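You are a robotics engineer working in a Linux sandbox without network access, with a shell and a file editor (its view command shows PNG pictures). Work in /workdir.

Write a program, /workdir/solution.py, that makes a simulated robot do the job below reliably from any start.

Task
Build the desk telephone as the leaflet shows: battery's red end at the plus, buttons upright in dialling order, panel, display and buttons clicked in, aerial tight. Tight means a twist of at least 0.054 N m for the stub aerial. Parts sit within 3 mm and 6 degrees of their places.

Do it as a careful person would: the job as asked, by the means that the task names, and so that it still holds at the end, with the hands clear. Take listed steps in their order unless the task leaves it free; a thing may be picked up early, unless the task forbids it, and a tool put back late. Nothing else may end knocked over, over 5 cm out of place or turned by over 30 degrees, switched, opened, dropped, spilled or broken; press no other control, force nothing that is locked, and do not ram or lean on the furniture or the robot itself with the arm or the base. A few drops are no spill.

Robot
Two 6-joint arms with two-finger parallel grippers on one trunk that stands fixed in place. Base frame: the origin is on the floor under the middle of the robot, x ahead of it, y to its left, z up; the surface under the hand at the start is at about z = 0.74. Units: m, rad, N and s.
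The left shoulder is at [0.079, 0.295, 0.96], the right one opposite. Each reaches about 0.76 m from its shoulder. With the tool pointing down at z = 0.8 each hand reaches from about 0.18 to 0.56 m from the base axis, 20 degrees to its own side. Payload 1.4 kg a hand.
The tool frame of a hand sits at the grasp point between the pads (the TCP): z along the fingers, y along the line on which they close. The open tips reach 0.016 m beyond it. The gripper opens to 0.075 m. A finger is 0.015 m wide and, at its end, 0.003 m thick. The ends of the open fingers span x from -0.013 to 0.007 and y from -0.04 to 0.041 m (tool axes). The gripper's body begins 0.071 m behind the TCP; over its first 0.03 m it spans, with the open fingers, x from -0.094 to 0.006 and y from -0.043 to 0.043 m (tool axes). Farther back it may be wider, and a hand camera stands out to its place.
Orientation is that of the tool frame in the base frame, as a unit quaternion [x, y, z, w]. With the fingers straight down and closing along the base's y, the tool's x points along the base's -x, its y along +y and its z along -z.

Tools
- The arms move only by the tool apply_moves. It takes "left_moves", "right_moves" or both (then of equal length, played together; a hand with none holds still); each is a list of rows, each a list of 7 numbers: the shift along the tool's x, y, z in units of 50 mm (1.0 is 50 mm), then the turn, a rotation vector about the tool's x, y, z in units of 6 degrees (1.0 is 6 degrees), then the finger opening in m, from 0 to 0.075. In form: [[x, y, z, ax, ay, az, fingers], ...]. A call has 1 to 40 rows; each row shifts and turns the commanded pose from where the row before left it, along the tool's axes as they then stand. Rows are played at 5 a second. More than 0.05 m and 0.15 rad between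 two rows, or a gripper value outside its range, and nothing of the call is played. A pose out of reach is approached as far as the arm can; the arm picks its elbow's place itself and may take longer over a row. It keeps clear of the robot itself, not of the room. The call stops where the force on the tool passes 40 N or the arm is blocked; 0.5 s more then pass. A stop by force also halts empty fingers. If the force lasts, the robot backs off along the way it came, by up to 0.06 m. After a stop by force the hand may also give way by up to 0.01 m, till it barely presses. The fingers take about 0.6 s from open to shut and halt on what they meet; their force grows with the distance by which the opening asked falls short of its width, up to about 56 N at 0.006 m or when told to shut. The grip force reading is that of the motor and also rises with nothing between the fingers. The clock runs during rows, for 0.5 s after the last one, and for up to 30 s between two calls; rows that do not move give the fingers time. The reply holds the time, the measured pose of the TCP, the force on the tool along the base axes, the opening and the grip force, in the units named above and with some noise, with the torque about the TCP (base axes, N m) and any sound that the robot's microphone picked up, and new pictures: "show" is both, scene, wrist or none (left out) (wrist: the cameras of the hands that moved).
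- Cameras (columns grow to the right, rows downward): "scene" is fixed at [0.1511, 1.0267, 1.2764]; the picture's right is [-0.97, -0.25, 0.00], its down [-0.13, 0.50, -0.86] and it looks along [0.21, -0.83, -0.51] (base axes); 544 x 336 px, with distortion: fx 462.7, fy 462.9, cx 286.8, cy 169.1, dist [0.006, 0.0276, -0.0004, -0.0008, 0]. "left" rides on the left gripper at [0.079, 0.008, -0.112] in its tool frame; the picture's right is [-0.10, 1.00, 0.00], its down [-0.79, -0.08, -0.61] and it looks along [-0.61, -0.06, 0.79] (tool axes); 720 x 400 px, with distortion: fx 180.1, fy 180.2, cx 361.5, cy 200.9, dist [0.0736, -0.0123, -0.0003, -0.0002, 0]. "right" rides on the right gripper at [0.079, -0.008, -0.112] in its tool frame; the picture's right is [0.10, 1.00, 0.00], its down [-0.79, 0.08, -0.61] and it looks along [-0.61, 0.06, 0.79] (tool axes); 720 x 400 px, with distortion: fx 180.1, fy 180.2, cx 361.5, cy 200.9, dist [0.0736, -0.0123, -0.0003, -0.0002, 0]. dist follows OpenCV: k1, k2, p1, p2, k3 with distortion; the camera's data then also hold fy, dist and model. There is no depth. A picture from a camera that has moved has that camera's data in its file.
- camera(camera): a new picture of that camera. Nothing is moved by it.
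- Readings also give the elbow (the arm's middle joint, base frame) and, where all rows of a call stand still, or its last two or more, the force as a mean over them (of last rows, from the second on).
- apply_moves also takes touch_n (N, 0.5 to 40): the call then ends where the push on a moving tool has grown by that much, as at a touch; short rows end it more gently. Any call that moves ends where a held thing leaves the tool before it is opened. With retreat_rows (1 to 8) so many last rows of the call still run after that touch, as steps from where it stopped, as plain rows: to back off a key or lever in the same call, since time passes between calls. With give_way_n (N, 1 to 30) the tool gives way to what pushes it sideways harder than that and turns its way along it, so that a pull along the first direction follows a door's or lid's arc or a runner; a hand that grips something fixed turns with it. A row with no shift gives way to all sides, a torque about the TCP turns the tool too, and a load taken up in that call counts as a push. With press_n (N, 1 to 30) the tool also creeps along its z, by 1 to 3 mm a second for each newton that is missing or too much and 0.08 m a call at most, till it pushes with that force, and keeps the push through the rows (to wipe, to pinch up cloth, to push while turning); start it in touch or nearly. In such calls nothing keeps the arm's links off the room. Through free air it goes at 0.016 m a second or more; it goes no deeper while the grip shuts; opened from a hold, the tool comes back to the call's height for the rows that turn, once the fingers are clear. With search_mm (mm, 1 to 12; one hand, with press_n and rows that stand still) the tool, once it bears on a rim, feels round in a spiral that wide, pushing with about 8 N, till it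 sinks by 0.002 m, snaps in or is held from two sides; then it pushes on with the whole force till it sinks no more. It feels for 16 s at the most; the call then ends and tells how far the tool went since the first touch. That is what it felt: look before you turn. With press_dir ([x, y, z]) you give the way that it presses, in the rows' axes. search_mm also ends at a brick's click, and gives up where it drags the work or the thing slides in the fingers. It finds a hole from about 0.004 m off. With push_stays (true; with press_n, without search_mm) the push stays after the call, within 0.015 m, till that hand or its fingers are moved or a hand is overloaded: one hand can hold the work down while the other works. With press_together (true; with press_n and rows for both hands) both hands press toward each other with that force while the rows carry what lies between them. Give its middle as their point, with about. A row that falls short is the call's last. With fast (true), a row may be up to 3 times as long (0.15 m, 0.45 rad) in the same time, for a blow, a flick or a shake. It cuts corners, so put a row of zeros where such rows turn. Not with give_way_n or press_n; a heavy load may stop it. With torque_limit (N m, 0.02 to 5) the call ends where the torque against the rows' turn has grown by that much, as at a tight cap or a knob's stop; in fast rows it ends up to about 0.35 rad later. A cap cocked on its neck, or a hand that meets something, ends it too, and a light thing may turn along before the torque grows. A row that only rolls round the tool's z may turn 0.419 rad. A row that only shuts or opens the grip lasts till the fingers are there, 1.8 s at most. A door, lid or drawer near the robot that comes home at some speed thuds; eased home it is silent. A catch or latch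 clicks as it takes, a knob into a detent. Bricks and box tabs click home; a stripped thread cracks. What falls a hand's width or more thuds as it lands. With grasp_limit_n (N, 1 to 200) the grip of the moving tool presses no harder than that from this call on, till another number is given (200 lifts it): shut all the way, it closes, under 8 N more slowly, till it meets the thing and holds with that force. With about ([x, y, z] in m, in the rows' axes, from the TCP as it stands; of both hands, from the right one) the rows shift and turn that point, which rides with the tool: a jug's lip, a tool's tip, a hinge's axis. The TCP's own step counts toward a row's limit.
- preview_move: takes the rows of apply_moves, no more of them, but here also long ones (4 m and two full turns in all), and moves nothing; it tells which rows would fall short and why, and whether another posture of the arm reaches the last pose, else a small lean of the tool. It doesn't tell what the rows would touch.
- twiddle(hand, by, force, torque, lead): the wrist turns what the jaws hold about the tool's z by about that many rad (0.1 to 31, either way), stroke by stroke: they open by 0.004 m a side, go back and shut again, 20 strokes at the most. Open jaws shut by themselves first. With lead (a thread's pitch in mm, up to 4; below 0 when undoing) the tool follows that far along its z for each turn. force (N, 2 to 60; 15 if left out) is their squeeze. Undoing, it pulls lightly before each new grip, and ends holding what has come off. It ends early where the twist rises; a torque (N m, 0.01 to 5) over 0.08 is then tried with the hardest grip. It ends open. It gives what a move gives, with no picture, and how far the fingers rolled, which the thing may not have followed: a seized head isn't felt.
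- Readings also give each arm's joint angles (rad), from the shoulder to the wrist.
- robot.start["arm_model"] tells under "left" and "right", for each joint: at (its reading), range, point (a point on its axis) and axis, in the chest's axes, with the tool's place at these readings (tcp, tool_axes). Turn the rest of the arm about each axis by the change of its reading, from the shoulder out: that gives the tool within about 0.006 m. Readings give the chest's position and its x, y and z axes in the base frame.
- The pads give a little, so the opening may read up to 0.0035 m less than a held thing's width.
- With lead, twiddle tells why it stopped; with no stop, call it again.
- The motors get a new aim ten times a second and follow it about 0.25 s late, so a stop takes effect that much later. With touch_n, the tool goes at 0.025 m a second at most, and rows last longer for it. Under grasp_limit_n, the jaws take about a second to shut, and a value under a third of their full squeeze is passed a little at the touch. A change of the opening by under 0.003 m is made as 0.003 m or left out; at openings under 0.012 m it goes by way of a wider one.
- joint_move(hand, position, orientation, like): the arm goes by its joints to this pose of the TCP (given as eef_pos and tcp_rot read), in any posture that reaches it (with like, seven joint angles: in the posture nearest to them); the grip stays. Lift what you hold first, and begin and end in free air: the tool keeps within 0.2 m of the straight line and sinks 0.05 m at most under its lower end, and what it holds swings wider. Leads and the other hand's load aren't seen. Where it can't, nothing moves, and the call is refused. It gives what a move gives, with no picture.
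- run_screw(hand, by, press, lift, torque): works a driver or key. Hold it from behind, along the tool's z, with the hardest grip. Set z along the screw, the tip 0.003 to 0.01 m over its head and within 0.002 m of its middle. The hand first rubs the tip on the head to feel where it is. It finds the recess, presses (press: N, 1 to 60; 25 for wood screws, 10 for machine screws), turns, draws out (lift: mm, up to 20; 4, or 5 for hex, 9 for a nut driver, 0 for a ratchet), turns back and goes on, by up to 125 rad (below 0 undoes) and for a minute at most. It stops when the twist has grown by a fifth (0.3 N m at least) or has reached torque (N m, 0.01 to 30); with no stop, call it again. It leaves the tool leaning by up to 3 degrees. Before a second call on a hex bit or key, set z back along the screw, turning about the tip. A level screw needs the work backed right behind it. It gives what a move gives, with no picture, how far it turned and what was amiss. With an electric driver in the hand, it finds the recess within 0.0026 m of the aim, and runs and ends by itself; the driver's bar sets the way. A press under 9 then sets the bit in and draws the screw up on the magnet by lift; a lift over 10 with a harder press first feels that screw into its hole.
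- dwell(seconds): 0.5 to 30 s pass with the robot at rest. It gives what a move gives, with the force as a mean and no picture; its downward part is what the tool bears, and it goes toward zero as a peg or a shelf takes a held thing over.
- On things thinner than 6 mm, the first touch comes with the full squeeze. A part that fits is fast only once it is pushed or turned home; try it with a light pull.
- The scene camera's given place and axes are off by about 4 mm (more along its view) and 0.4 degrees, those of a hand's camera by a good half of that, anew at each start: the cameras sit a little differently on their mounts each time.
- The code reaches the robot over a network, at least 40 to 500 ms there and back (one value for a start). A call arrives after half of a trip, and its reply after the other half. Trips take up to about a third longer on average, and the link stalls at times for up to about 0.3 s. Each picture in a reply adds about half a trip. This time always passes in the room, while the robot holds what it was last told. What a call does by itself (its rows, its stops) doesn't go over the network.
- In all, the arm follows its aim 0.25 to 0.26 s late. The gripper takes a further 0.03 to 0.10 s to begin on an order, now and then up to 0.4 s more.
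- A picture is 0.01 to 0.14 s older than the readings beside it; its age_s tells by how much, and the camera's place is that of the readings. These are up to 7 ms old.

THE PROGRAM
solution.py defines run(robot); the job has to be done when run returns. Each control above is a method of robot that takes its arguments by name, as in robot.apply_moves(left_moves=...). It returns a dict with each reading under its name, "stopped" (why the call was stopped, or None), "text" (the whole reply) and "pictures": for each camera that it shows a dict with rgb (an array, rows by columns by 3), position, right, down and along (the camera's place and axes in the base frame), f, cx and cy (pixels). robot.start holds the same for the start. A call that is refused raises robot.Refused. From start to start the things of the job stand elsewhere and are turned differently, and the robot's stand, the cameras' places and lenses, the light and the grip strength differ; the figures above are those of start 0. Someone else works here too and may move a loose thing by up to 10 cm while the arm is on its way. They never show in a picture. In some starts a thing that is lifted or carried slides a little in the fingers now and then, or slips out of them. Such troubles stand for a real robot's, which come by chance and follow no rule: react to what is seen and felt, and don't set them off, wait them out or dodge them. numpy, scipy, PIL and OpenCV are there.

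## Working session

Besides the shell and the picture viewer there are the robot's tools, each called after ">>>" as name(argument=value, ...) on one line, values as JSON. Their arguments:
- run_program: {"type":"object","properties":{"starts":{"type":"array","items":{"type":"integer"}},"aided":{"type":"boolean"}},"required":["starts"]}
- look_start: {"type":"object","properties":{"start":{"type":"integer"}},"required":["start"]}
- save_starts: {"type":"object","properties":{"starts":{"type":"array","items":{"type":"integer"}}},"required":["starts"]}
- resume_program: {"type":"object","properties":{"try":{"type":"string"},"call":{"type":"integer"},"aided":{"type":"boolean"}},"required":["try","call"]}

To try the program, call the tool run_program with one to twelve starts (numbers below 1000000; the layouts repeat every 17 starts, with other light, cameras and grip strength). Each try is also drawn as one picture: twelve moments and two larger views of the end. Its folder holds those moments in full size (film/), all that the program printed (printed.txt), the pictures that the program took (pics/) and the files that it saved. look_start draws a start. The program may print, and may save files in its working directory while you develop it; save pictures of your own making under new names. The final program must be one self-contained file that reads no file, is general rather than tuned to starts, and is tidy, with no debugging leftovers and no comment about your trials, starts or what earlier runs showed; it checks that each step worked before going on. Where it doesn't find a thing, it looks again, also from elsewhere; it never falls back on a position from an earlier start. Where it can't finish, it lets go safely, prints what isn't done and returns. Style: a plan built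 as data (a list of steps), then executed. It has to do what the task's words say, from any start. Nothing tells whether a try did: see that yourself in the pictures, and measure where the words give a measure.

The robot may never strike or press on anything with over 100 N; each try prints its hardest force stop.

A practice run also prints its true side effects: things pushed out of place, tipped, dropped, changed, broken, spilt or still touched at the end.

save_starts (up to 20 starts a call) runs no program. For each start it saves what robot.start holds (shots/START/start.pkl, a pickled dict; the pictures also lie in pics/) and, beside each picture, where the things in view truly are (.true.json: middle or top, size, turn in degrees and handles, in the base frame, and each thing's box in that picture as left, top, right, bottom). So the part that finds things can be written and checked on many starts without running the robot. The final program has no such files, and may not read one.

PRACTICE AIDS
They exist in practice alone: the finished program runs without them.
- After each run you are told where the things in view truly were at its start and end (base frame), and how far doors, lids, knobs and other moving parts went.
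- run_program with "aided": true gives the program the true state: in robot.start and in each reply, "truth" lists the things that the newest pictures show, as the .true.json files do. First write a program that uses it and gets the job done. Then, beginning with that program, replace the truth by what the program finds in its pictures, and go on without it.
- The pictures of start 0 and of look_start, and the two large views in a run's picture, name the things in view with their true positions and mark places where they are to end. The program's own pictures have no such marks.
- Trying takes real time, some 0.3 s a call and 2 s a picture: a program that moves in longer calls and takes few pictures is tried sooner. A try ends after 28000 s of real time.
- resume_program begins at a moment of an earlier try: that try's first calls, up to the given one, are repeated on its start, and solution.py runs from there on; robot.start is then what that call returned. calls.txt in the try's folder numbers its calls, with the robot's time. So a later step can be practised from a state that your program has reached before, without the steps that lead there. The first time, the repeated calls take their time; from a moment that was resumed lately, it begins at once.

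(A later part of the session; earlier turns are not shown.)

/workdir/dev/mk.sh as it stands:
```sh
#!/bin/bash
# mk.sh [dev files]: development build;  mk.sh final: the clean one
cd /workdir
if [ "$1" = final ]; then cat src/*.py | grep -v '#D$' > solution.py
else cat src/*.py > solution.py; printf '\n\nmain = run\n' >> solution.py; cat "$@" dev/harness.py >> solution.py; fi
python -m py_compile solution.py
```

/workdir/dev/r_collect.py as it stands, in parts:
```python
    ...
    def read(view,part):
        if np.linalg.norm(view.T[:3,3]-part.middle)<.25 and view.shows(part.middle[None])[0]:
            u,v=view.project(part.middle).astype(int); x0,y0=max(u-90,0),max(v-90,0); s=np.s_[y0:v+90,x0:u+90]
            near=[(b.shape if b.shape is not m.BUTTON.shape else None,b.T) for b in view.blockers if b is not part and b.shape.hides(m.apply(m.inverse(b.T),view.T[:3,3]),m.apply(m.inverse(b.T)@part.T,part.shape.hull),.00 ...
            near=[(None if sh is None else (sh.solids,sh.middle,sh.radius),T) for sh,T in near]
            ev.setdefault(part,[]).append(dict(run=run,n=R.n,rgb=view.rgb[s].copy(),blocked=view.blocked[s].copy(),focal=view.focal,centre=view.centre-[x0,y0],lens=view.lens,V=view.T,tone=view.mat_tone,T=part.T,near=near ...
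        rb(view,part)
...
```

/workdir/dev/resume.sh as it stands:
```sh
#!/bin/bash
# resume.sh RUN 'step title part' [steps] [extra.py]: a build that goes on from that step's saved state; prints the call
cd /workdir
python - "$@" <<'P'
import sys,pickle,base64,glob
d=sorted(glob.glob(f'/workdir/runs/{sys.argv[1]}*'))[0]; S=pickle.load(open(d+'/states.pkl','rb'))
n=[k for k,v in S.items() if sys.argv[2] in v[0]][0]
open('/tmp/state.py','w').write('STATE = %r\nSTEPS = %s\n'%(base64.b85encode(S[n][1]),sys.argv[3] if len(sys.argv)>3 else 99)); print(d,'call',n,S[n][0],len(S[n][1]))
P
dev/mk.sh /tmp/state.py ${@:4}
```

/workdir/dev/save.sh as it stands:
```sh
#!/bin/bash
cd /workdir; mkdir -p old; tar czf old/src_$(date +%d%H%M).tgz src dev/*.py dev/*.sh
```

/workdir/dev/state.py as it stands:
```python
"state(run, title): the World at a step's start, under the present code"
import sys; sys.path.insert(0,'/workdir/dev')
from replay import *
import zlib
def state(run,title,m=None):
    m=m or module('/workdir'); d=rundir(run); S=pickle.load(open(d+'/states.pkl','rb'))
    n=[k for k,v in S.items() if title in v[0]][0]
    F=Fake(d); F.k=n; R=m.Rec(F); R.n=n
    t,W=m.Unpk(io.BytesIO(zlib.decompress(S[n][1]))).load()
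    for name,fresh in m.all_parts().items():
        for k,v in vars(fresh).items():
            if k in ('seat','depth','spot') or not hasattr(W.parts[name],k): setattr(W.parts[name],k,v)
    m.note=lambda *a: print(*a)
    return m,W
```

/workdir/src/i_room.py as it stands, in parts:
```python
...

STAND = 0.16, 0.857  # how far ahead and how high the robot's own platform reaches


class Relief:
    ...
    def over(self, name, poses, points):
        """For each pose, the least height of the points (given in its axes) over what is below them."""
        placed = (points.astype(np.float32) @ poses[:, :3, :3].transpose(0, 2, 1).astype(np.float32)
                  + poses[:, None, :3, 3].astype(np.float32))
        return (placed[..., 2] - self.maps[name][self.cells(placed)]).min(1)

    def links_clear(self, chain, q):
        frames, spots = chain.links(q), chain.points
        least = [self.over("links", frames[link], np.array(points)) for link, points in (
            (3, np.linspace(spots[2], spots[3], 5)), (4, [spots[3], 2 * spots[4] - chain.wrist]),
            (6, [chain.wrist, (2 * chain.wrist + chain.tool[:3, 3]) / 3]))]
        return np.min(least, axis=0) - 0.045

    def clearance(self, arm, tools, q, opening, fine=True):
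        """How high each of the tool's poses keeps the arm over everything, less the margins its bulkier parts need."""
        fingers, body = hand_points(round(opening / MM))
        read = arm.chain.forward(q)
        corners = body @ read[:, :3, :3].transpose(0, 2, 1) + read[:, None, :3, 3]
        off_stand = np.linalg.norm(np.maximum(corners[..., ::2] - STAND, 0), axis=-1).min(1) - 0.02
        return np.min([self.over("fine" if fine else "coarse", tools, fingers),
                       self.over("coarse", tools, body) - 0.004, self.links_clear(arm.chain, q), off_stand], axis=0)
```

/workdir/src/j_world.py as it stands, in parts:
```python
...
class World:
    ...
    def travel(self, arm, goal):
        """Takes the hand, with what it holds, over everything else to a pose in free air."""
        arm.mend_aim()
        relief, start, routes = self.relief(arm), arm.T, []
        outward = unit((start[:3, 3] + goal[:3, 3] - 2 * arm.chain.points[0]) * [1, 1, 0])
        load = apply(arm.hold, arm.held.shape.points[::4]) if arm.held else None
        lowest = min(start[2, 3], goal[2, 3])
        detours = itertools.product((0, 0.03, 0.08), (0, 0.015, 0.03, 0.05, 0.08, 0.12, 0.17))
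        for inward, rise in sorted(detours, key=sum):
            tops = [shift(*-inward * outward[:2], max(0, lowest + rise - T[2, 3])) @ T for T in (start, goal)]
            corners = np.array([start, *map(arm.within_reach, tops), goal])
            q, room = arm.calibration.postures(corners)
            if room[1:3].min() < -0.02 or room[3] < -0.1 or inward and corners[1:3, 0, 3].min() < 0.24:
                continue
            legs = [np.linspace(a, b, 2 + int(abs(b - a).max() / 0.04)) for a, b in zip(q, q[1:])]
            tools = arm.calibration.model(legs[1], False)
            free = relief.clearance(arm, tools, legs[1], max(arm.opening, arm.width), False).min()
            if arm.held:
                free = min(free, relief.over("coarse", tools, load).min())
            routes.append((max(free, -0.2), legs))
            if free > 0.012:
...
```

```bash
cd /workdir; cat src/k_find.py src/b_shape.py
```

```text
# ---------------------------------------------------------------- finding parts in pictures

class Overhead:
    """Pictures laid over each other on a level plane, as maps of tints and of edges in cells of 2 mm."""

    cell = 2 * MM

    def __init__(self, views, low, high, height):
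        self.low, self.size = low, np.array([fft.next_fast_len(int(n / 4)) * 4 for n in (high - low) / self.cell + 4])
        xs, ys = (low[k] + (np.arange(self.size[k] // 4) * 4 + 1.5) * self.cell for k in (0, 1))
        points = grid(xs, ys, [height]).reshape(len(xs), len(ys), 3)
        fine, coarse = tuple(self.size[::-1] * 2), tuple(self.size[::-1])
        total, weights = 0.0, 1e-3
        for view in views:
            pixels = cv2.resize(view.project(points).astype(np.float32), fine)
            clear = cv2.remap(1 - view.blocked, pixels, None, cv2.INTER_NEAREST)
            sight = view.T[:3, 3] - points
            nearness = (0.04 * sight[..., 2] / np.linalg.norm(sight, axis=2) ** 3).astype(np.float32)
            weight = cv2.resize(nearness ** 2, coarse)
            weight *= cv2.resize(cv2.erode(clear, np.ones((5, 5))), coarse, interpolation=cv2.INTER_NEAREST)
            tones = cv2.remap(view.tones, pixels, None, cv2.INTER_LINEAR)
            dx, dy = (cv2.Sobel(tones, -1, *order, scale=1 / 8) for order in ((0, 1), (1, 0)))
            xx, xy, yy = (cv2.transform(product, np.ones((1, 3))) for product in (dx * dx, dx * dy, dy * dy))
            edges = np.dstack([xx - yy, 2 * xy]) / (xx + yy + 0.003)[..., None]
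            edges, tones = (cv2.resize(image, coarse, interpolation=cv2.INTER_AREA) for image in (edges, tones))
            total, weights = total + np.dstack([view.tints(tones), edges]) * weight[..., None], weights + weight
        self.spectra = fft.rfft2(np.moveaxis(total / weights[..., None], 2, 0).astype(np.float32))

    def sweep(self, channel, points, weights):
        """For every cell, the weighted sum of a map at points round it."""
        kernel = np.zeros(self.size, np.float32)
        np.add.at(kernel, tuple(np.rint(-points[:, :2].T / self.cell).astype(int) % self.size[:, None]), weights)
        return self.spectra[channel] * fft.rfft2(kernel)

    def match(self, kind, side, height):
        """For every cell, how well a part lying on that side has its middle there, and the yaw at which it does."""
        centred = side @ shift(*-kind.shape.middle)
        corners = apply(centred, kind.shape.hull)[:, :2]
        corners = corners[ConvexHull(corners).vertices]
        outline, normals = [], []
        for a, b in zip(corners, np.roll(corners, -1, axis=0)):
            count = int(round(np.linalg.norm(b - a) / MM))
            outline += [(*a + (b - a) * (k + 0.5) / count, 0) for k in range(count)]
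            normals += [np.arctan2(*(b - a)[::-1]) + np.pi / 2] * count
        if kind in (BASE, PANEL):
            level = abs(kind.shape.points[:, 2] - height * MM) < MM
            outline = apply(centred, kind.shape.points[level])
            normals = np.arctan2(*kind.shape.tangents[level, 1::-1].T) + np.pi / 2
        steps = 1 if len(kind.twins) > 2 and side[2, 2] > 0.5 else int(np.pi * kind.shape.radius / 0.004) * 2
        best, yaws = np.zeros(self.size), np.zeros(self.size)
        for yaw in np.arange((steps + 1) // 2 if kind in (BUTTON, AERIAL, HANDSET, BOARD) else steps) * 360 / steps:
            turn, doubled = spin("z", yaw), 2 * (np.array(normals) + yaw * DEG)
            edges = sum(self.sweep(-2 + k, apply(turn, outline), wave(doubled) / len(outline))
                        for k, wave in enumerate((np.cos, np.sin)))
            tints = sum(self.sweep(tint, apply(turn @ centred, points), 1 / len(points) / len(kind.paint))
                        for points, tint in kind.paint)
            score = fft.irfft2(edges, self.size) * fft.irfft2(tints, self.size) ** 2
            yaws[score > best], best = yaw, np.maximum(score, best)
        return best, yaws


def nearest(views, point, count):
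    """The pictures that show a point from nearest."""
    views = [view for view in views if view.shows(point[None])[0]]
    return sorted(views, key=lambda view: np.linalg.norm(view.T[:3, 3] - point))[:count]


def in_sight(view, part, points):
    """Which of a part's points a picture shows, with nothing else in front of them."""
    points = apply(part.T, points)
    return view.shows(points) & ~view.hidden(points, [part])


def painted(part, views):
    """How well the pictures show a part's tints."""
    shares = []
    for points, tint in part.kind.paint:
        found = np.concatenate([[]] + [view.tints(view.sample(apply(part.T, points)[None], view.tones)[0])
                                       [in_sight(view, part, points), tint] for view in views])
        shares += [found.mean()] if len(found) else []
    return np.mean(shares) if shares else 0.0


def covered(bodies, points, margin=0.005):
    """Which points lie within the outline of one of the bodies, seen from above, or within a margin round it."""
    inside = np.zeros(len(points), bool)
    for body in bodies:
        planes = ConvexHull(apply(body.T, body.shape.hull)[:, :2]).equations
        inside |= (points[:, :2] @ planes[:, :2].T + planes[:, 2]).max(1) < margin
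    return inside


class Finder:
    """Searches a stretch of the table, as some pictures show it, for parts that are not yet accounted for.

    They may lie on any of the `floors` (mm over the mat). A find has to be in sight in at least so many pictures
    (`sightings`) and to have a `convincing` merit.
    """

    floors, sightings, convincing = (0,), 0.5, 0.25

    def __init__(self, world, views, middle=None, span=1.0):
        self.world, self.views = world, views
        centre = world.mat.T[:2, 3]
        middle = centre if middle is None else middle[:2]
        self.low = np.maximum(middle - span, centre - MAT.high[:2] - 0.04)
        self.high = np.minimum(middle + span, centre + MAT.high[:2] + 0.06)
        self.overheads = {}

    def overhead(self, height):
        if height not in self.overheads:
            self.overheads[height] = Overhead(self.views, self.low - 0.05, self.high + 0.05, MAT_TOP + height * MM)
        return self.overheads[height]

    def possible(self, kind, places):
        """At which places (x, y) the middle of a missing part may be."""
        return ~covered(self.world.lying() + self.world.fixtures * (kind is not BOARD), places)

    def candidates(self, kind, count):
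        """The places that look most like a kind's middle, with the yaw for each of its sides and that likeness."""
        matches = np.array([[self.overhead(floor + height).match(kind, side, height) for side, height in kind.sides]
                            for floor in self.floors])
        scores, yaws = matches[:, :, 0], np.take_along_axis(matches[:, :, 1], matches[:, :, 0].argmax(0)[None], 0)[0]
        ahead = self.low[0] - 0.05 + np.arange(scores.shape[2]) * Overhead.cell - self.world.mat.T[0, 3]
        score = scores.max((0, 1)) * (1 - 0.5 * ramp(abs(ahead), 0.18, 0.2))[:, None]
        cells = np.argwhere((score > 0.06) & (score == cv2.dilate(score, np.ones((11, 11)))))
        places = self.low - 0.05 + cells * Overhead.cell
        free = ((places > self.low) & (places < self.high)).all(1) & self.possible(kind, places)
        order = [k for k in np.argsort(-score[tuple(cells.T)]) if free[k]][:count]
        return [(places[k], yaws[:, cells[k, 0], cells[k, 1]], score[tuple(cells[k])]) for k in order]

    def trials(self, kind, place, yaws, views):
        """Parts of a kind, posed in the ways in which one may lie at a place."""
        turns = {BASE: (0, 90, 180, 270), BUTTON: (0, 90), PANEL: (0, 180), AERIAL: (0, 180)}.get(kind, (0,))
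        for ((side, _), yaw), turn in itertools.product(zip(kind.sides, yaws), turns):
            trial = Part("", kind)
            trial.T, trial.raised = flat_pose(*place, 0, yaw + turn) @ side @ shift(*-kind.shape.middle), side[2, 3]
            yield trial

    def spot(self, place):
        return np.r_[place, MAT_TOP + 0.01 + self.floors[-1] * MM]

    def examine(self, kind, place, yaws):
        """The best fit of a kind about a place, with its merit."""
        views, fits = nearest(self.views, self.spot(place), 4), [(0.0, None)]
        for view in views:
            view.blockers = self.world.lying()
        for trial in self.trials(kind, place, yaws, views):
            support = self.world.refit(trial, views, 22 if kind is BASE else 5)
            if sum(in_sight(view, trial, kind.paint[0][0]).mean() for view in views) > self.sightings:
                fits.append((support * painted(trial, views), trial))
        return max(fits, key=lambda fit: fit[0])

    def finds(self, kind, count):
        """The convincing fits, with their merits, where so many parts of a kind are missing."""
        candidates = self.candidates(kind, count + 3 + count // 2)
        fits = [self.examine(kind, place, yaws) for place, yaws, _ in candidates]
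        note(type(self).__name__, ' '.join('%.2f/%.2f' % (c[2], f[0]) for c, f in zip(candidates, fits)))  #D
        fits = [(merit * likeness ** 0.3, trial) for (merit, trial), (*_, likeness) in zip(fits, candidates)]
        return [(merit, trial, self) for merit, trial in fits if merit > self.convincing]


class HeapFinder(Finder):
    """Searches for parts that have fallen on the phone or on other parts."""

    floors, sightings, convincing = (8, 20, 30, 38), 1.2, 0.33

    def relief(self):
        return Relief(self.world.mat, self.world.lying())

    def possible(self, kind, places):
        possible = covered(self.world.lying(), places, kind.shape.radius)
        for part in self.world.parts.values():
            if part.kind is kind and part.T is not None:
                T = self.world.phone.T @ part.seat if part.fitted else part.T
                possible &= np.linalg.norm(places - apply(T, kind.shape.middle)[:2], axis=1) > 0.008
        return possible

    def perch(self, shape, T):
        """A pose that is laid down, and tipped till the shape rests on what is below it."""
        T = laid_flat(shape, T)
        foot = np.r_[apply(T, shape.middle)[:2], MAT_TOP]
        bulk = apply(T, grid(*(np.linspace(a + 2 * MM, b - 2 * MM, 3 + int((b - a) / 0.007))
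                               for a, b in zip(shape.low, shape.high))))
        sole = bulk[bulk[:, 2] < MAT_TOP + 0.004]
        slopes = grid(*[np.linspace(-1, 1, 17) * min(0.8, 0.04 / shape.radius)] * 2, [0])
        rises = (self.relief.maps["exact"][self.relief.cells(sole)] - MAT_TOP - slopes @ (sole - foot).T).max(1)
        best = np.argmin(rises + MM * np.linalg.norm(slopes, axis=1))
        tip = unit(np.cross(slopes[best], UP)) * np.arctan(np.linalg.norm(slopes[best]))
        return pose(foot + rises[best] * UP, rotation(tip)) @ shift(*-foot) @ T

    def trials(self, kind, place, yaws, views):
        steps = np.arange(-6, 7, 1.5) * MM
        changes = grid(steps, steps, steps[1::2], [0], [0], steps[2:7:2] / kind.shape.radius)
        for trial in super().trials(kind, place, yaws, views):
            guesses = []
            for offset in grid(*[(-0.005, 0, 0.005)] * 2):
                body = Body(kind.shape, self.perch(kind.shape, shift(*offset) @ trial.T))
                scores, amount = agreement(views, body, changes, 8)
                change = lever(pose(body.middle), body.T) @ changes[scores.argmax()]
                guesses.append((scores.max() / (amount + 10), nudge(body.T, change)))
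            for _, T in sorted(guesses, key=lambda guess: -guess[0])[:3]:
                other = Part("", kind)
                other.T, other.perched = T, True
                yield other
# ---------------------------------------------------------------- shapes (built in mm, kept in m)

SHARP, HOLLOW, ROUND, LINE = 0, 1, 2, 3


class Shape:
    """A thing as the edges that a camera sees on it and the convex solids that hide what is behind."""

    def __init__(self, spacing=3.0):
        self.spacing = spacing
        self.rows = []
        self.solids = []
        self.corners = []

    def edge(self, a, b, normal_a, normal_b, kind=SHARP, weight=1.0):
        a, b = np.array(a, float), np.array(b, float)
        length = np.linalg.norm(b - a)
        count = max(1, int(round(length / self.spacing)))
        margin = min(1.0, 0.25 * length) / length
        for f in margin + (1 - 2 * margin) * (np.arange(count) + 0.5) / count:
            self.rows.append(np.r_[(a + f * (b - a)) * MM, unit(b - a), unit(np.array(normal_a, float)),
                                   unit(np.array(normal_b, float)), kind, weight])

    def solid(self, points, edges=True, smooth=0.0, foot=1.0, weight=1.0):
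        """A convex solid. Creases under `smooth` degrees show only in outline; `foot` weighs the lowest edges."""
        points = np.array(points, float)
        hull = ConvexHull(points)
        planes = np.unique(np.round(hull.equations, 5), axis=0)
        self.solids.append(planes * [1, 1, 1, MM])
        self.corners.append(points[hull.vertices] * MM)
        if not edges:
            return
        lowest = points[:, 2].min() + 1e-6
        for i, (face, neighbours) in enumerate(zip(hull.simplices, hull.neighbors)):
            for k, j in enumerate(neighbours):
                crease = angle_between(hull.equations[i, :3], hull.equations[j, :3])
                a, b = points[np.delete(face, k)]
                share = weight * (foot if max(a[2], b[2]) < lowest else 1.0)
                if j > i and crease > 0.5 and share > 0:
                    self.edge(a, b, hull.equations[i, :3], hull.equations[j, :3],
                              ROUND if crease < smooth else SHARP, share)

    def box(self, x0, x1, y0, y1, z0, z1, **style):
        self.solid(list(itertools.product((x0, x1), (y0, y1), (z0, z1))), **style)

    def lathe(self, x, y, profile, sides=16, **style):
        self.solid([(*p, z) for r, z in profile for p in circle(x, y, r, sides)], smooth=400 / sides, **style)

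    def rounded(self, x0, x1, y0, y1, z0, z1, r, **style):
        turns = np.radians([0, 30, 60, 90])
        ball = [(np.cos(a) * np.cos(b), np.sin(a) * np.cos(b), np.sin(b)) for a in turns for b in turns]
        points = [(x + sx * r * u, y + sy * r * v, z + sz * r * w) for u, v, w in ball
                  for x, sx in ((x0 + r, -1), (x1 - r, 1)) for y, sy in ((y0 + r, -1), (y1 - r, 1))
                  for z, sz in ((z0 + r, -1), (z1 - r, 1))]
        self.solid(np.unique(np.round(points, 6), axis=0), smooth=60, **style)

    def loop(self, outline, z, before, after, kind=SHARP, weight=1.0):
        """Edges round an outline; the two faces' normals are given as (outward, upward)."""
        for a, b in zip(outline, np.roll(outline, -1, axis=0)):
            out = unit(np.array([b[1] - a[1], a[0] - b[0], 0.0]))
            self.edge((*a, z), (*b, z), before[0] * out + before[1] * UP, after[0] * out + after[1] * UP,
                      kind, weight)

    def mark(self, outline, z, weight=1.0):
        self.loop(outline, z, (0, 1), (0, 1), weight=weight)

    def pocket(self, x, y, width, length, top, chamfer, weight=1.0):
        self.loop(rectangle(x, y, width + 2 * chamfer, length + 2 * chamfer), top, (0, 1), (-1, 1), weight=weight)
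        self.loop(rectangle(x, y, width, length), top - chamfer, (-1, 1), (-1, 1), weight=weight)

    def ring(self, x, y, width, length, wall, z0, z1):
        """Four walls round a hollow of that width and length; they hide things but bring no edges."""
        for side in (-1, 1):
            self.box(x + side * width / 2, x + side * (width / 2 + wall), y - length / 2 - wall,
                     y + length / 2 + wall, z0, z1, edges=False)
            self.box(x - width / 2, x + width / 2, y + side * length / 2, y + side * (length / 2 + wall), z0, z1,
                     edges=False)

    def joined(self, other, T):
        """This shape with another one fixed to it at T."""
        both, turn = Shape(self.spacing), T[:3, :3].T
        rows = np.array(other.rows)
        both.rows = self.rows + list(np.c_[apply(T, rows[:, :3]), rows[:, 3:12] @ block_diag(turn, turn, turn),
                                           rows[:, 12], rows[:, 13] * other.spacing / self.spacing])
        both.solids = self.solids + [planes @ inverse(T) for planes in other.solids]
        both.corners = self.corners + [apply(T, corners) for corners in other.corners]
        return both.done()

    def done(self):
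        rows = np.array(self.rows).reshape(-1, 14)
        self.points, self.tangents, self.normal_a, self.normal_b = (rows[:, i:i + 3] for i in (0, 3, 6, 9))
        self.kind, self.weight = rows[:, 12], rows[:, 13]
        self.hull = np.vstack(self.corners)
        self.low, self.high = self.hull.min(0), self.hull.max(0)
        self.middle, self.radius = (self.low + self.high) / 2, np.linalg.norm(self.high - self.low) / 2
        return self

    def facing(self, eye):
        """Which edge points face an eye that is given in the shape's own frame."""
        sight = unit(eye - self.points)
        a, b = (sight * self.normal_a).sum(1), (sight * self.normal_b).sum(1)
        return np.select([self.kind == SHARP, self.kind == ROUND],
                         [np.maximum(a, b) > 0.03, a * b < 0], np.minimum(a, b) > 0.03)

    def hides(self, eye, points, grow=-0.15 * MM):
        """Which of the points lie behind the shape for that eye."""
        hidden = np.zeros(len(points), bool)
        near = np.linalg.norm(np.cross(unit(points - eye), self.middle - eye), axis=1) < self.radius + grow
        for planes in self.solids if near.any() else ():
            at_eye = (planes[:, :3] @ eye + planes[:, 3] - grow)[:, None]
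            at_point = planes[:, :3] @ points[near].T + planes[:, 3:] - grow
            crossing = at_eye / (at_eye - at_point + 1e-15)
            enter = np.where(at_eye > 0, np.where(at_point < 0, crossing, 2.0), 0.0).max(0)
            leave = np.where((at_eye <= 0) & (at_point > 0), crossing, 1.0).min(0)
            hidden[near] |= enter < leave
        return hidden

    def distance(self, points):
        """Roughly how far each point (of an array of any layout) lies outside the shape."""
        return np.min([(points @ planes[:, :3].T + planes[:, 3]).max(-1) for planes in self.solids], axis=0)


def rectangle(x, y, width, length):
    return np.array([(-1, -1), (1, -1), (1, 1), (-1, 1)]) * [width / 2, length / 2] + [x, y]


def circle(x, y, radius, sides=16):
    turns = (np.arange(sides) + 0.5) * 2 * np.pi / sides
    return np.c_[x + radius * np.cos(turns), y + radius * np.sin(turns)]
```

```bash
cd /workdir; python - <<'E'
import re
p='src/i_room.py'; s=open(p).read()
s=s.replace('''STAND = 0.16, 0.857  # how far ahead and how high the robot's own platform reaches
''','''STAND = 0.16, 0.857  # how far ahead and how high the robot's own platform reaches
TURRET = 0.066, 1.02  # how far from its axis and how high the hand has to keep off an arm's swivel
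''')
s=s.replace('''        return np.min([self.over("fine" if fine else "coarse", tools, fingers),
                       self.over("coarse", tools, body) - 0.004, self.links_clear(arm.chain, q), off_stand], axis=0)
''','''        radial = np.linalg.norm(corners[..., :2] - arm.chain.points[0, :2], axis=-1)
        off_turret = np.maximum(radial - TURRET[0], corners[..., 2] - TURRET[1]).min(1)
        return np.min([self.over("fine" if fine else "coarse", tools, fingers), off_stand, off_turret,
                       self.over("coarse", tools, body) - 0.004, self.links_clear(arm.chain, q)], axis=0)
''')
open(p,'w').write(s)
p='src/j_world.py'; s=open(p).read()
s=s.replace('''itertools.product((0, 0.03, 0.08), (0, 0.015, 0.03, 0.05, 0.08, 0.12, 0.17))
        for inward, rise in sorted(detours, key=sum):''','''itertools.product((0, 0.03, -0.05, 0.08), (0, 0.015, 0.03, 0.05, 0.08, 0.12, 0.17))
        for inward, rise in sorted(detours, key=lambda detour: abs(detour[0]) + detour[1]):''')
s=s.replace('''or room[3] < -0.1 or inward and corners''','''or room[3] < -0.1 or inward > 0 and corners''')
open(p,'w').write(s)
E
grep -n "STEP\|SLIP\|TROUBLE" runs/046_start20/notes.txt | tail -22 | cut -c1-200; echo; grep -n "STEP\|SLIP\|TROUBLE" runs/046_start29/notes.txt | tail -20 | cut -c1-200
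```

```text
1:#0 STEP find the parts
92:#30 STEP set the base in place
103:#33 TROUBLE set the base in place the base is not where it was
128:#63 STEP fit the speaker
151:#87 STEP fit the battery
174:#112 STEP fit the board
206:#152 STEP fit the panel
234:#189 STEP fit the display
258:#233 SLIPPED display [0.44 0.04 0.81] 0.0 
259:#233 TROUBLE fit the display dropped for a test
313:#313 TROUBLE fit the display can't find the display
367:#390 TROUBLE fit the display can't find the display
421:#469 TROUBLE fit the display can't find the display
475:#547 TROUBLE fit the display can't find the display
529:#623 TROUBLE fit the display can't find the display
583:#699 TROUBLE fit the display can't find the display
637:#777 TROUBLE fit the display can't find the display
691:#853 TROUBLE fit the display can't find the display
745:#928 TROUBLE fit the display can't find the display
799:#1005 TROUBLE fit the display can't find the display
853:#1082 TROUBLE fit the display can't find the display
854:#1082 STEP take the hands clear

950:#1163 TROUBLE fit button 0 dropped for a test
977:#1200 STEP fit button #
1005:#1239 STEP stand the aerial on its stud
1021:#1267 SLIPPED aerial [ 0.42 -0.07  0.8 ] 0.0117 
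1053:#1307 STEP screw the aerial tight
1113:#1395 STEP lay the handset in its cradle
1127:#1425 SLIPPED handset [0.61 0.19 0.83] 0.0 
1128:#1425 TROUBLE lay the handset in its cradle dropped for a test
1179:#1497 TROUBLE lay the handset in its cradle can't find the handset
1220:#1553 TROUBLE lay the handset in its cradle the handset is not where it was
1273:#1627 TROUBLE lay the handset in its cradle can't find the handset
1325:#1702 TROUBLE lay the handset in its cradle can't find the handset
1378:#1780 TROUBLE lay the handset in its cradle can't find the handset
1428:#1850 TROUBLE lay the handset in its cradle can't find the handset
1479:#1922 TROUBLE lay the handset in its cradle can't find the handset
1532:#1998 TROUBLE lay the handset in its cradle can't find the handset
1585:#2075 TROUBLE lay the handset in its cradle can't find the handset
1636:#2145 TROUBLE lay the handset in its cradle can't find the handset
1687:#2217 TROUBLE lay the handset in its cradle can't find the handset
1688:#2217 STEP take the hands clear
```

```bash
cd /workdir/dev; python pv.py 046_start20 2 1 0,0,720,400 $(awk '{n=substr($1,2)+0} n>233&&n<260&&/seen mat/{print n}' ../runs/046_start20/notes.txt | head -4); cp /tmp/a.png /tmp/b.png; python pv.py 046_start29 2 1 0,0,720,400 $(awk '{n=substr($1,2)+0} n>1425&&n<1460&&/seen mat/{print n}' ../runs/046_start29/notes.txt | head -4)
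```

```text
(no output)
```

View /tmp/b.png

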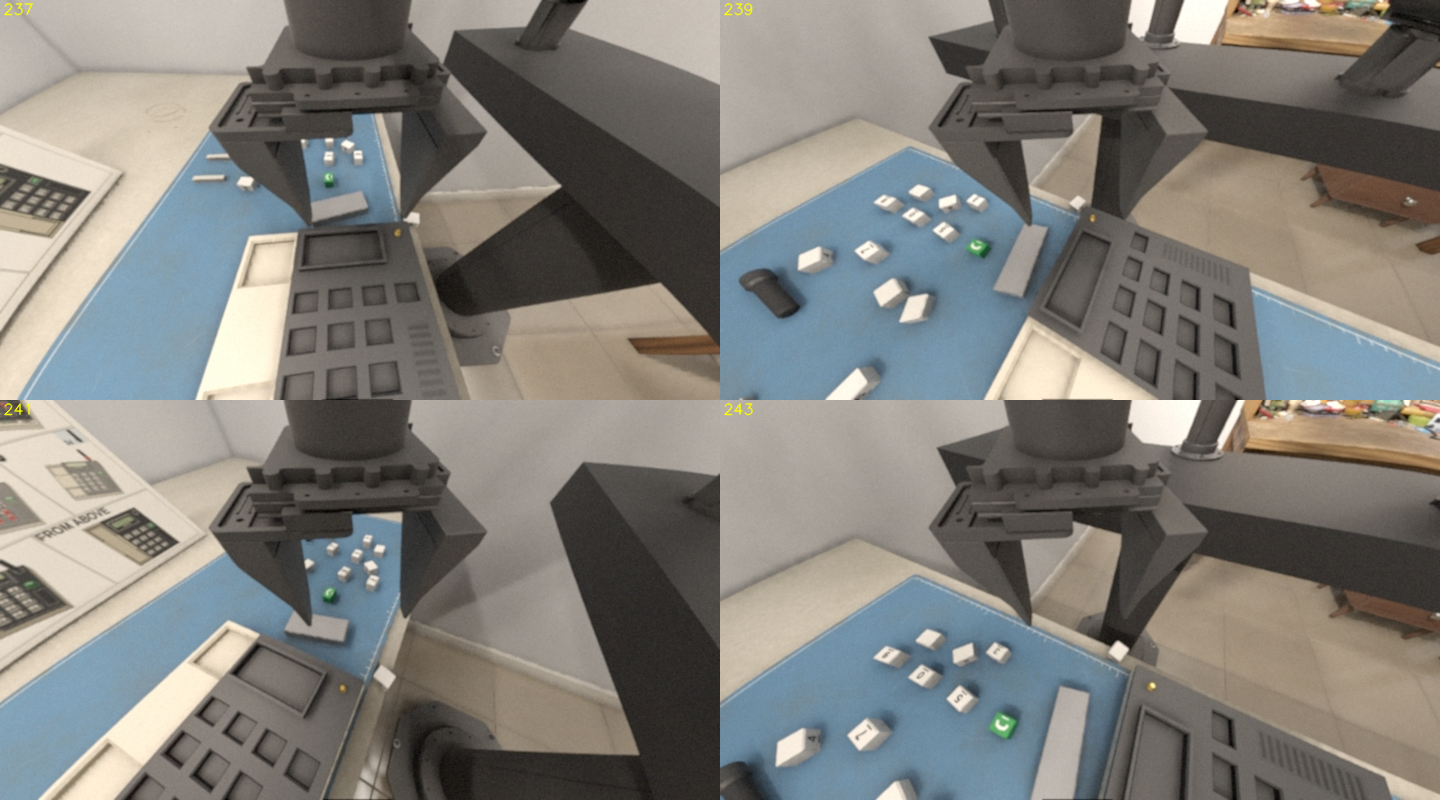

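View /tmp/a.png

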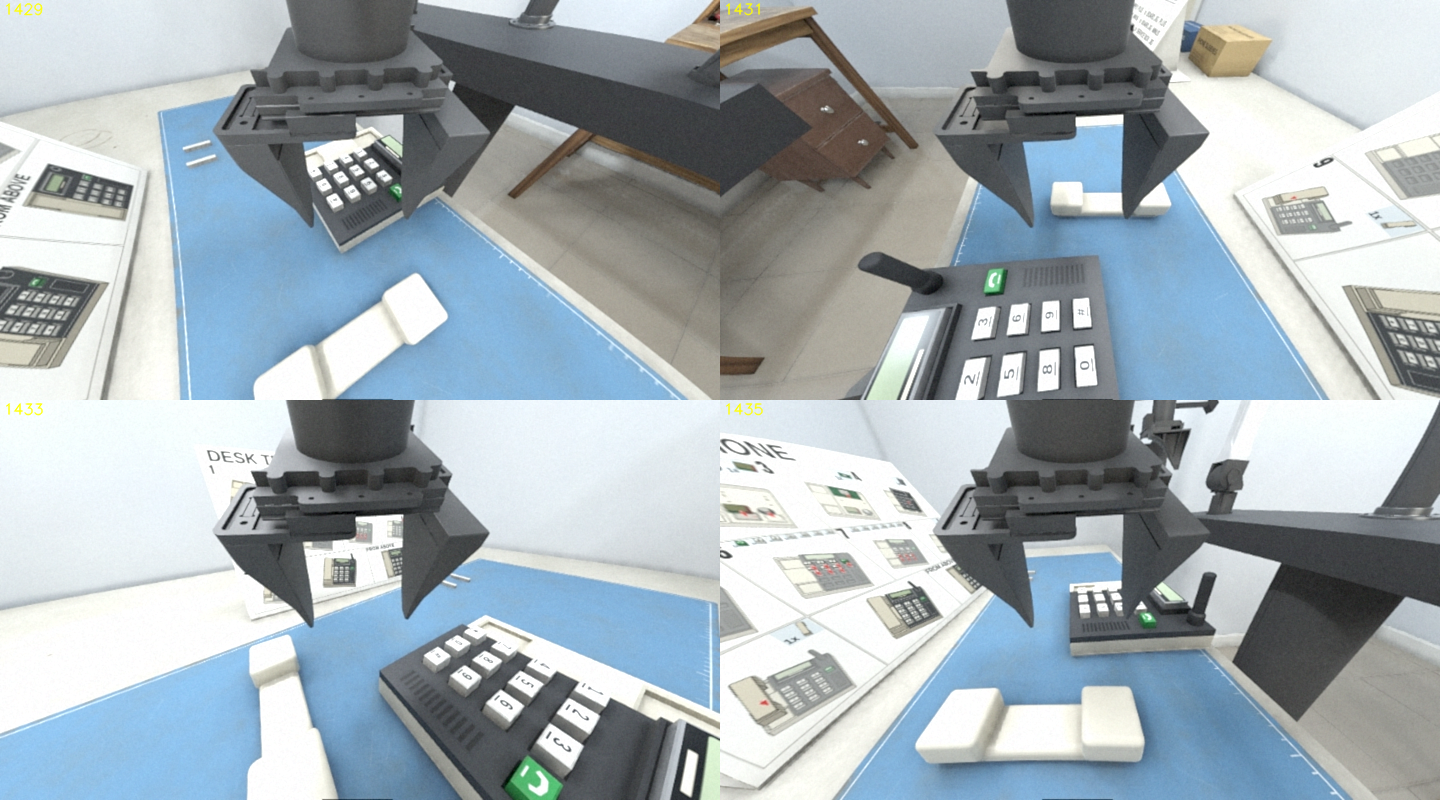

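```bash
cd /workdir; dev/resume.sh 046_start23 'take the hands clear' 1
```

```text
/workdir/runs/046_start23 call 175 take the hands clear 70074
```

>>> resume_program(try="046_start23", call=175, aided=true)

```text
start 23: the program ran to its end; ended at 472 s after 2 calls; force stops 0; side effects: none; picture: runs/047_start23/film.png
truly, at the start (base frame, m): telephone base middle [0.365, 0.08, 0.758], turned -90.0 degrees; phone cell pack middle [0.465, 0.479, 0.752], turned 137.0 degrees; round loudspeaker middle [0.211, 0.512, 0.753], turned -23.0 degrees; main circuit board middle [0.498, -0.125, 0.759], turned -90.0 degrees; cordless handset middle [0.334, 0.402, 0.764], turned 92.0 degrees; keypad panel middle [0.365, 0.28, 0.758], turned -90.0 degrees; display unit middle [0.479, -0.312, 0.755], turned 9.0 degrees; number one button middle [0.258, -0.236, 0.754], turned -94.0 degrees; number two button middle [0.362, -0.132, 0.754], turned -86.0 degrees; number three button middle [0.258, -0.132, 0.754], turned -91.0 degrees; number four button middle [0.362, -0.236, 0.754], turned -89.0 degrees; number five button middle [0.31, -0.132, 0.754], turned -97.0 degrees; number six button middle [0.43, -0.088, 0.753], turned 103.0 degrees; call button middle [0.28, -0.039, 0.753], turned 12.0 degrees; number seven button middle [0.362, -0.184, 0.754], turned -96.0 degrees; number eight button middle [0.202, -0.107, 0.752], turned -43.0 degrees
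truly, at the end (base frame, m): telephone base middle [0.364, 0.079, 0.758], turned 165.0 degrees; phone cell pack middle [0.465, 0.479, 0.752], turned 137.0 degrees; round loudspeaker middle [0.339, 0.206, 0.759], turned 159.0 degrees; main circuit board middle [0.498, -0.125, 0.759], turned -90.0 degrees; cordless handset middle [0.334, 0.402, 0.764], turned 92.0 degrees; keypad panel middle [0.365, 0.282, 0.758], turned -91.0 degrees; display unit middle [0.479, -0.312, 0.755], turned 9.0 degrees; number one button middle [0.258, -0.236, 0.754], turned -94.0 degrees; number two button middle [0.362, -0.132, 0.754], turned -86.0 degrees; number three button middle [0.258, -0.132, 0.754], turned -91.0 degrees; number four button middle [0.362, -0.236, 0.754], turned -89.0 degrees; number five button middle [0.31, -0.132, 0.754], turned -97.0 degrees; number six button middle [0.43, -0.088, 0.753], turned 103.0 degrees; call button middle [0.28, -0.039, 0.753], turned 12.0 degrees; number seven button middle [0.362, -0.184, 0.754], turned -96.0 degrees; number eight button middle [0.203, -0.107, 0.753], turned -45.0 degrees
resumed to the end
calls 2 cpu 0 MB 183
```

```bash
cd /workdir; dev/save.sh >/dev/null 2>&1; sed -n 1,125p src/d_view.py; cat dev/replay.py
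```

```text
# ---------------------------------------------------------------- pictures and fitting shapes to them

Profiles = collections.namedtuple("Profiles", "points share rate place strength contrast")
PALE, DARK, GREEN, RED, BRIGHT, OTHER = range(6)


def ramp(values, low, high):
    return np.clip((values - low) / (high - low), 0, 1)


def spread(along, about):
    """A pose's covariance from its deviations in mm and degrees (one figure or three each)."""
    return np.diag(np.r_[np.ones(3) * along * MM, np.ones(3) * about * DEG] ** 2)


def lever(origin, point):
    """Turns a nudge about `origin` into the same motion as a nudge about `point`."""
    A = np.eye(6)
    A[:3, 3:] = -np.cross(np.eye(3), point[:3, 3] - origin[:3, 3])
    return A


class Body:
    """A shape at a believed pose. Without a `doubt` (covariance) a fit leaves it where it is."""

    def __init__(self, shape, T, doubt=None):
        self.shape, self.T, self.doubt = shape, T, doubt

    @property
    def middle(self):
        return apply(self.T, self.shape.middle)


class View:
    """A picture with its lens and its camera's believed pose."""

    def __init__(self, picture):
        self.rgb = picture["rgb"]
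        self.focal = np.array([picture["f"], picture.get("fy", picture["f"])])
        self.centre = np.array([picture["cx"], picture["cy"]])
        self.lens = np.array(picture.get("dist", np.zeros(5)), float)
        axes = Rotation.from_matrix(np.array([picture["right"], picture["down"], picture["along"]]).T)
        self.T = pose(picture["position"], axes.as_matrix())
        self.doubt = self.mat_tone = None
        self.blocked = np.zeros(self.rgb.shape[:2], np.uint8)
        self.blockers = []

    def smooth(self):
        return cv2.GaussianBlur(self.rgb.astype(np.float32), (0, 0), 0.6)

    def blue(self):
        red, green, blue = cv2.split(cv2.GaussianBlur(self.smooth, (0, 0), 1.0))
        return cv2.morphologyEx(np.minimum(blue - red, 3 * (blue - green)) / (blue + red + 20), cv2.MORPH_CLOSE,
                                np.ones((5, 5)))

    def tones(self):
        return np.log(self.smooth + 8)

    def tints(self, tones):
        """How far tones are pale, dark, green, red, pale or green, and anything but the mat's blue (last axis)."""
        red, green, blue = np.moveaxis(tones - self.mat_tone, -1, 0)
        greenness, light = green - (red + blue) / 2, (red + green + blue) / 3
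        is_green, is_red = ramp(greenness, 0.1, 0.2), ramp(-greenness, 0.2, 0.35)
        other = np.maximum(ramp(red - blue, 0.12, 0.35), is_green)
        plain = other * (1 - is_green) * (1 - is_red)
        pale, dark = plain * ramp(light, -0.1, 0.2), plain * ramp(-light, -0.15, 0.1)
        return np.stack([pale, dark, is_green, is_red, pale + is_green, other], -1)

    def from_hand(self, mount):
        """The same picture in the tool's frame, with nothing counted as hidden."""
        view = copy.copy(self)
        view.T, view.doubt, view.blocked, view.blockers = mount, None, np.zeros_like(self.blocked), []
        return view

    def project(self, points):
        local = (points - self.T[:3, 3]) @ self.T[:3, :3]
        depth = np.maximum(local[..., 2], 1e-3)
        x, y = local[..., 0] / depth, local[..., 1] / depth
        k1, k2, p1, p2, k3 = self.lens
        r2 = np.minimum(x * x + y * y, 6.0)
        scale = 1 + r2 * (k1 + r2 * (k2 + r2 * k3))
        u = x * scale + 2 * p1 * np.clip(x * y, -6, 6) + p2 * (r2 + 2 * np.minimum(x * x, 6))
        v = y * scale + 2 * p2 * np.clip(x * y, -6, 6) + p1 * (r2 + 2 * np.minimum(y * y, 6))
        return np.stack([u, v], -1) * self.focal + self.centre

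    def rays(self, pixels):
        K = np.array([[self.focal[0], 0, self.centre[0]], [0, self.focal[1], self.centre[1]], [0, 0, 1]])
        flat = cv2.undistortPointsIter(np.array(pixels, float).reshape(-1, 1, 2), K, self.lens, None, None,
                                       (cv2.TERM_CRITERIA_COUNT, 20, 0))[:, 0]
        return unit(np.c_[flat, np.ones(len(flat))]) @ self.T[:3, :3].T

    def shows(self, points):
        """Which points lie in the picture and are not behind the gripper."""
        u, v = np.moveaxis(self.project(points), -1, 0)
        rows, columns = self.blocked.shape
        inside = (u > 4) & (v > 4) & (u < columns - 5) & (v < rows - 5)
        return inside & (self.blocked[(v * inside).astype(int), (u * inside).astype(int)] == 0)

    def hidden(self, points, but=()):
        hidden = np.zeros(len(points), bool)
        for body in self.blockers:
            if not any(body is other for other in but):
                back = inverse(body.T)
                hidden |= body.shape.hides(apply(back, self.T[:3, 3]), apply(back, points), 0.3 * MM)
        return hidden

    def sample(self, points, image=None):
        pixels = self.project(points).astype(np.float32)
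        return cv2.remap(self.smooth if image is None else image, pixels, None, cv2.INTER_CUBIC,
                         borderMode=cv2.BORDER_REPLICATE)

    def seen(self, body, but=()):
        """The indices of a body's edge points that should show."""
        shape = body.shape
        eye = apply(inverse(body.T), self.T[:3, 3])
        index = np.flatnonzero(shape.facing(eye))
        index = index[self.shows(apply(body.T, shape.points[index]))]
        index = index[~shape.hides(eye, shape.points[index])]
        return index[~self.hidden(apply(body.T, shape.points[index]), (body, *but))]

"Replays a recorded run through its own solution.py; snapshots of the world at each call"
import sys,glob,pickle,copy,cv2,numpy as np,types,io,contextlib,os
sys.path.insert(0,'/workdir/dev'); from pv import files
class End(BaseException): pass
class Fake:
    class Refused(Exception): pass
    def __init__(s,d,stop=None):
        s.start,s.log=pickle.load(open(d+'/rec.pkl','rb')); s.F=files(d); s.k=0; s.stop=stop; s.hook=None
    def __getattr__(s,name):
        def call(**kw):
            if s.hook: s.hook(s.k,name,kw)
            if s.k>=len(s.log) or s.k==s.stop: raise End()
            n,kw0,r=s.log[s.k]; s.k+=1
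            if n!=name: print('diverged at',s.k,n,name); raise End()
            r=copy.deepcopy(r)
            for p in r.get('pictures',{}).values(): p['rgb']=cv2.imread(s.F[s.k])[...,::-1].copy()
            return r
        return call
def rundir(run): return sorted(glob.glob(f'/workdir/runs/{run}*'))[0]
def module(d):
    m=types.ModuleType('sol'); sys.modules['sol']=m; exec(compile(open(d+'/solution.py').read(),d+'/solution.py','exec'),m.__dict__); return m
```

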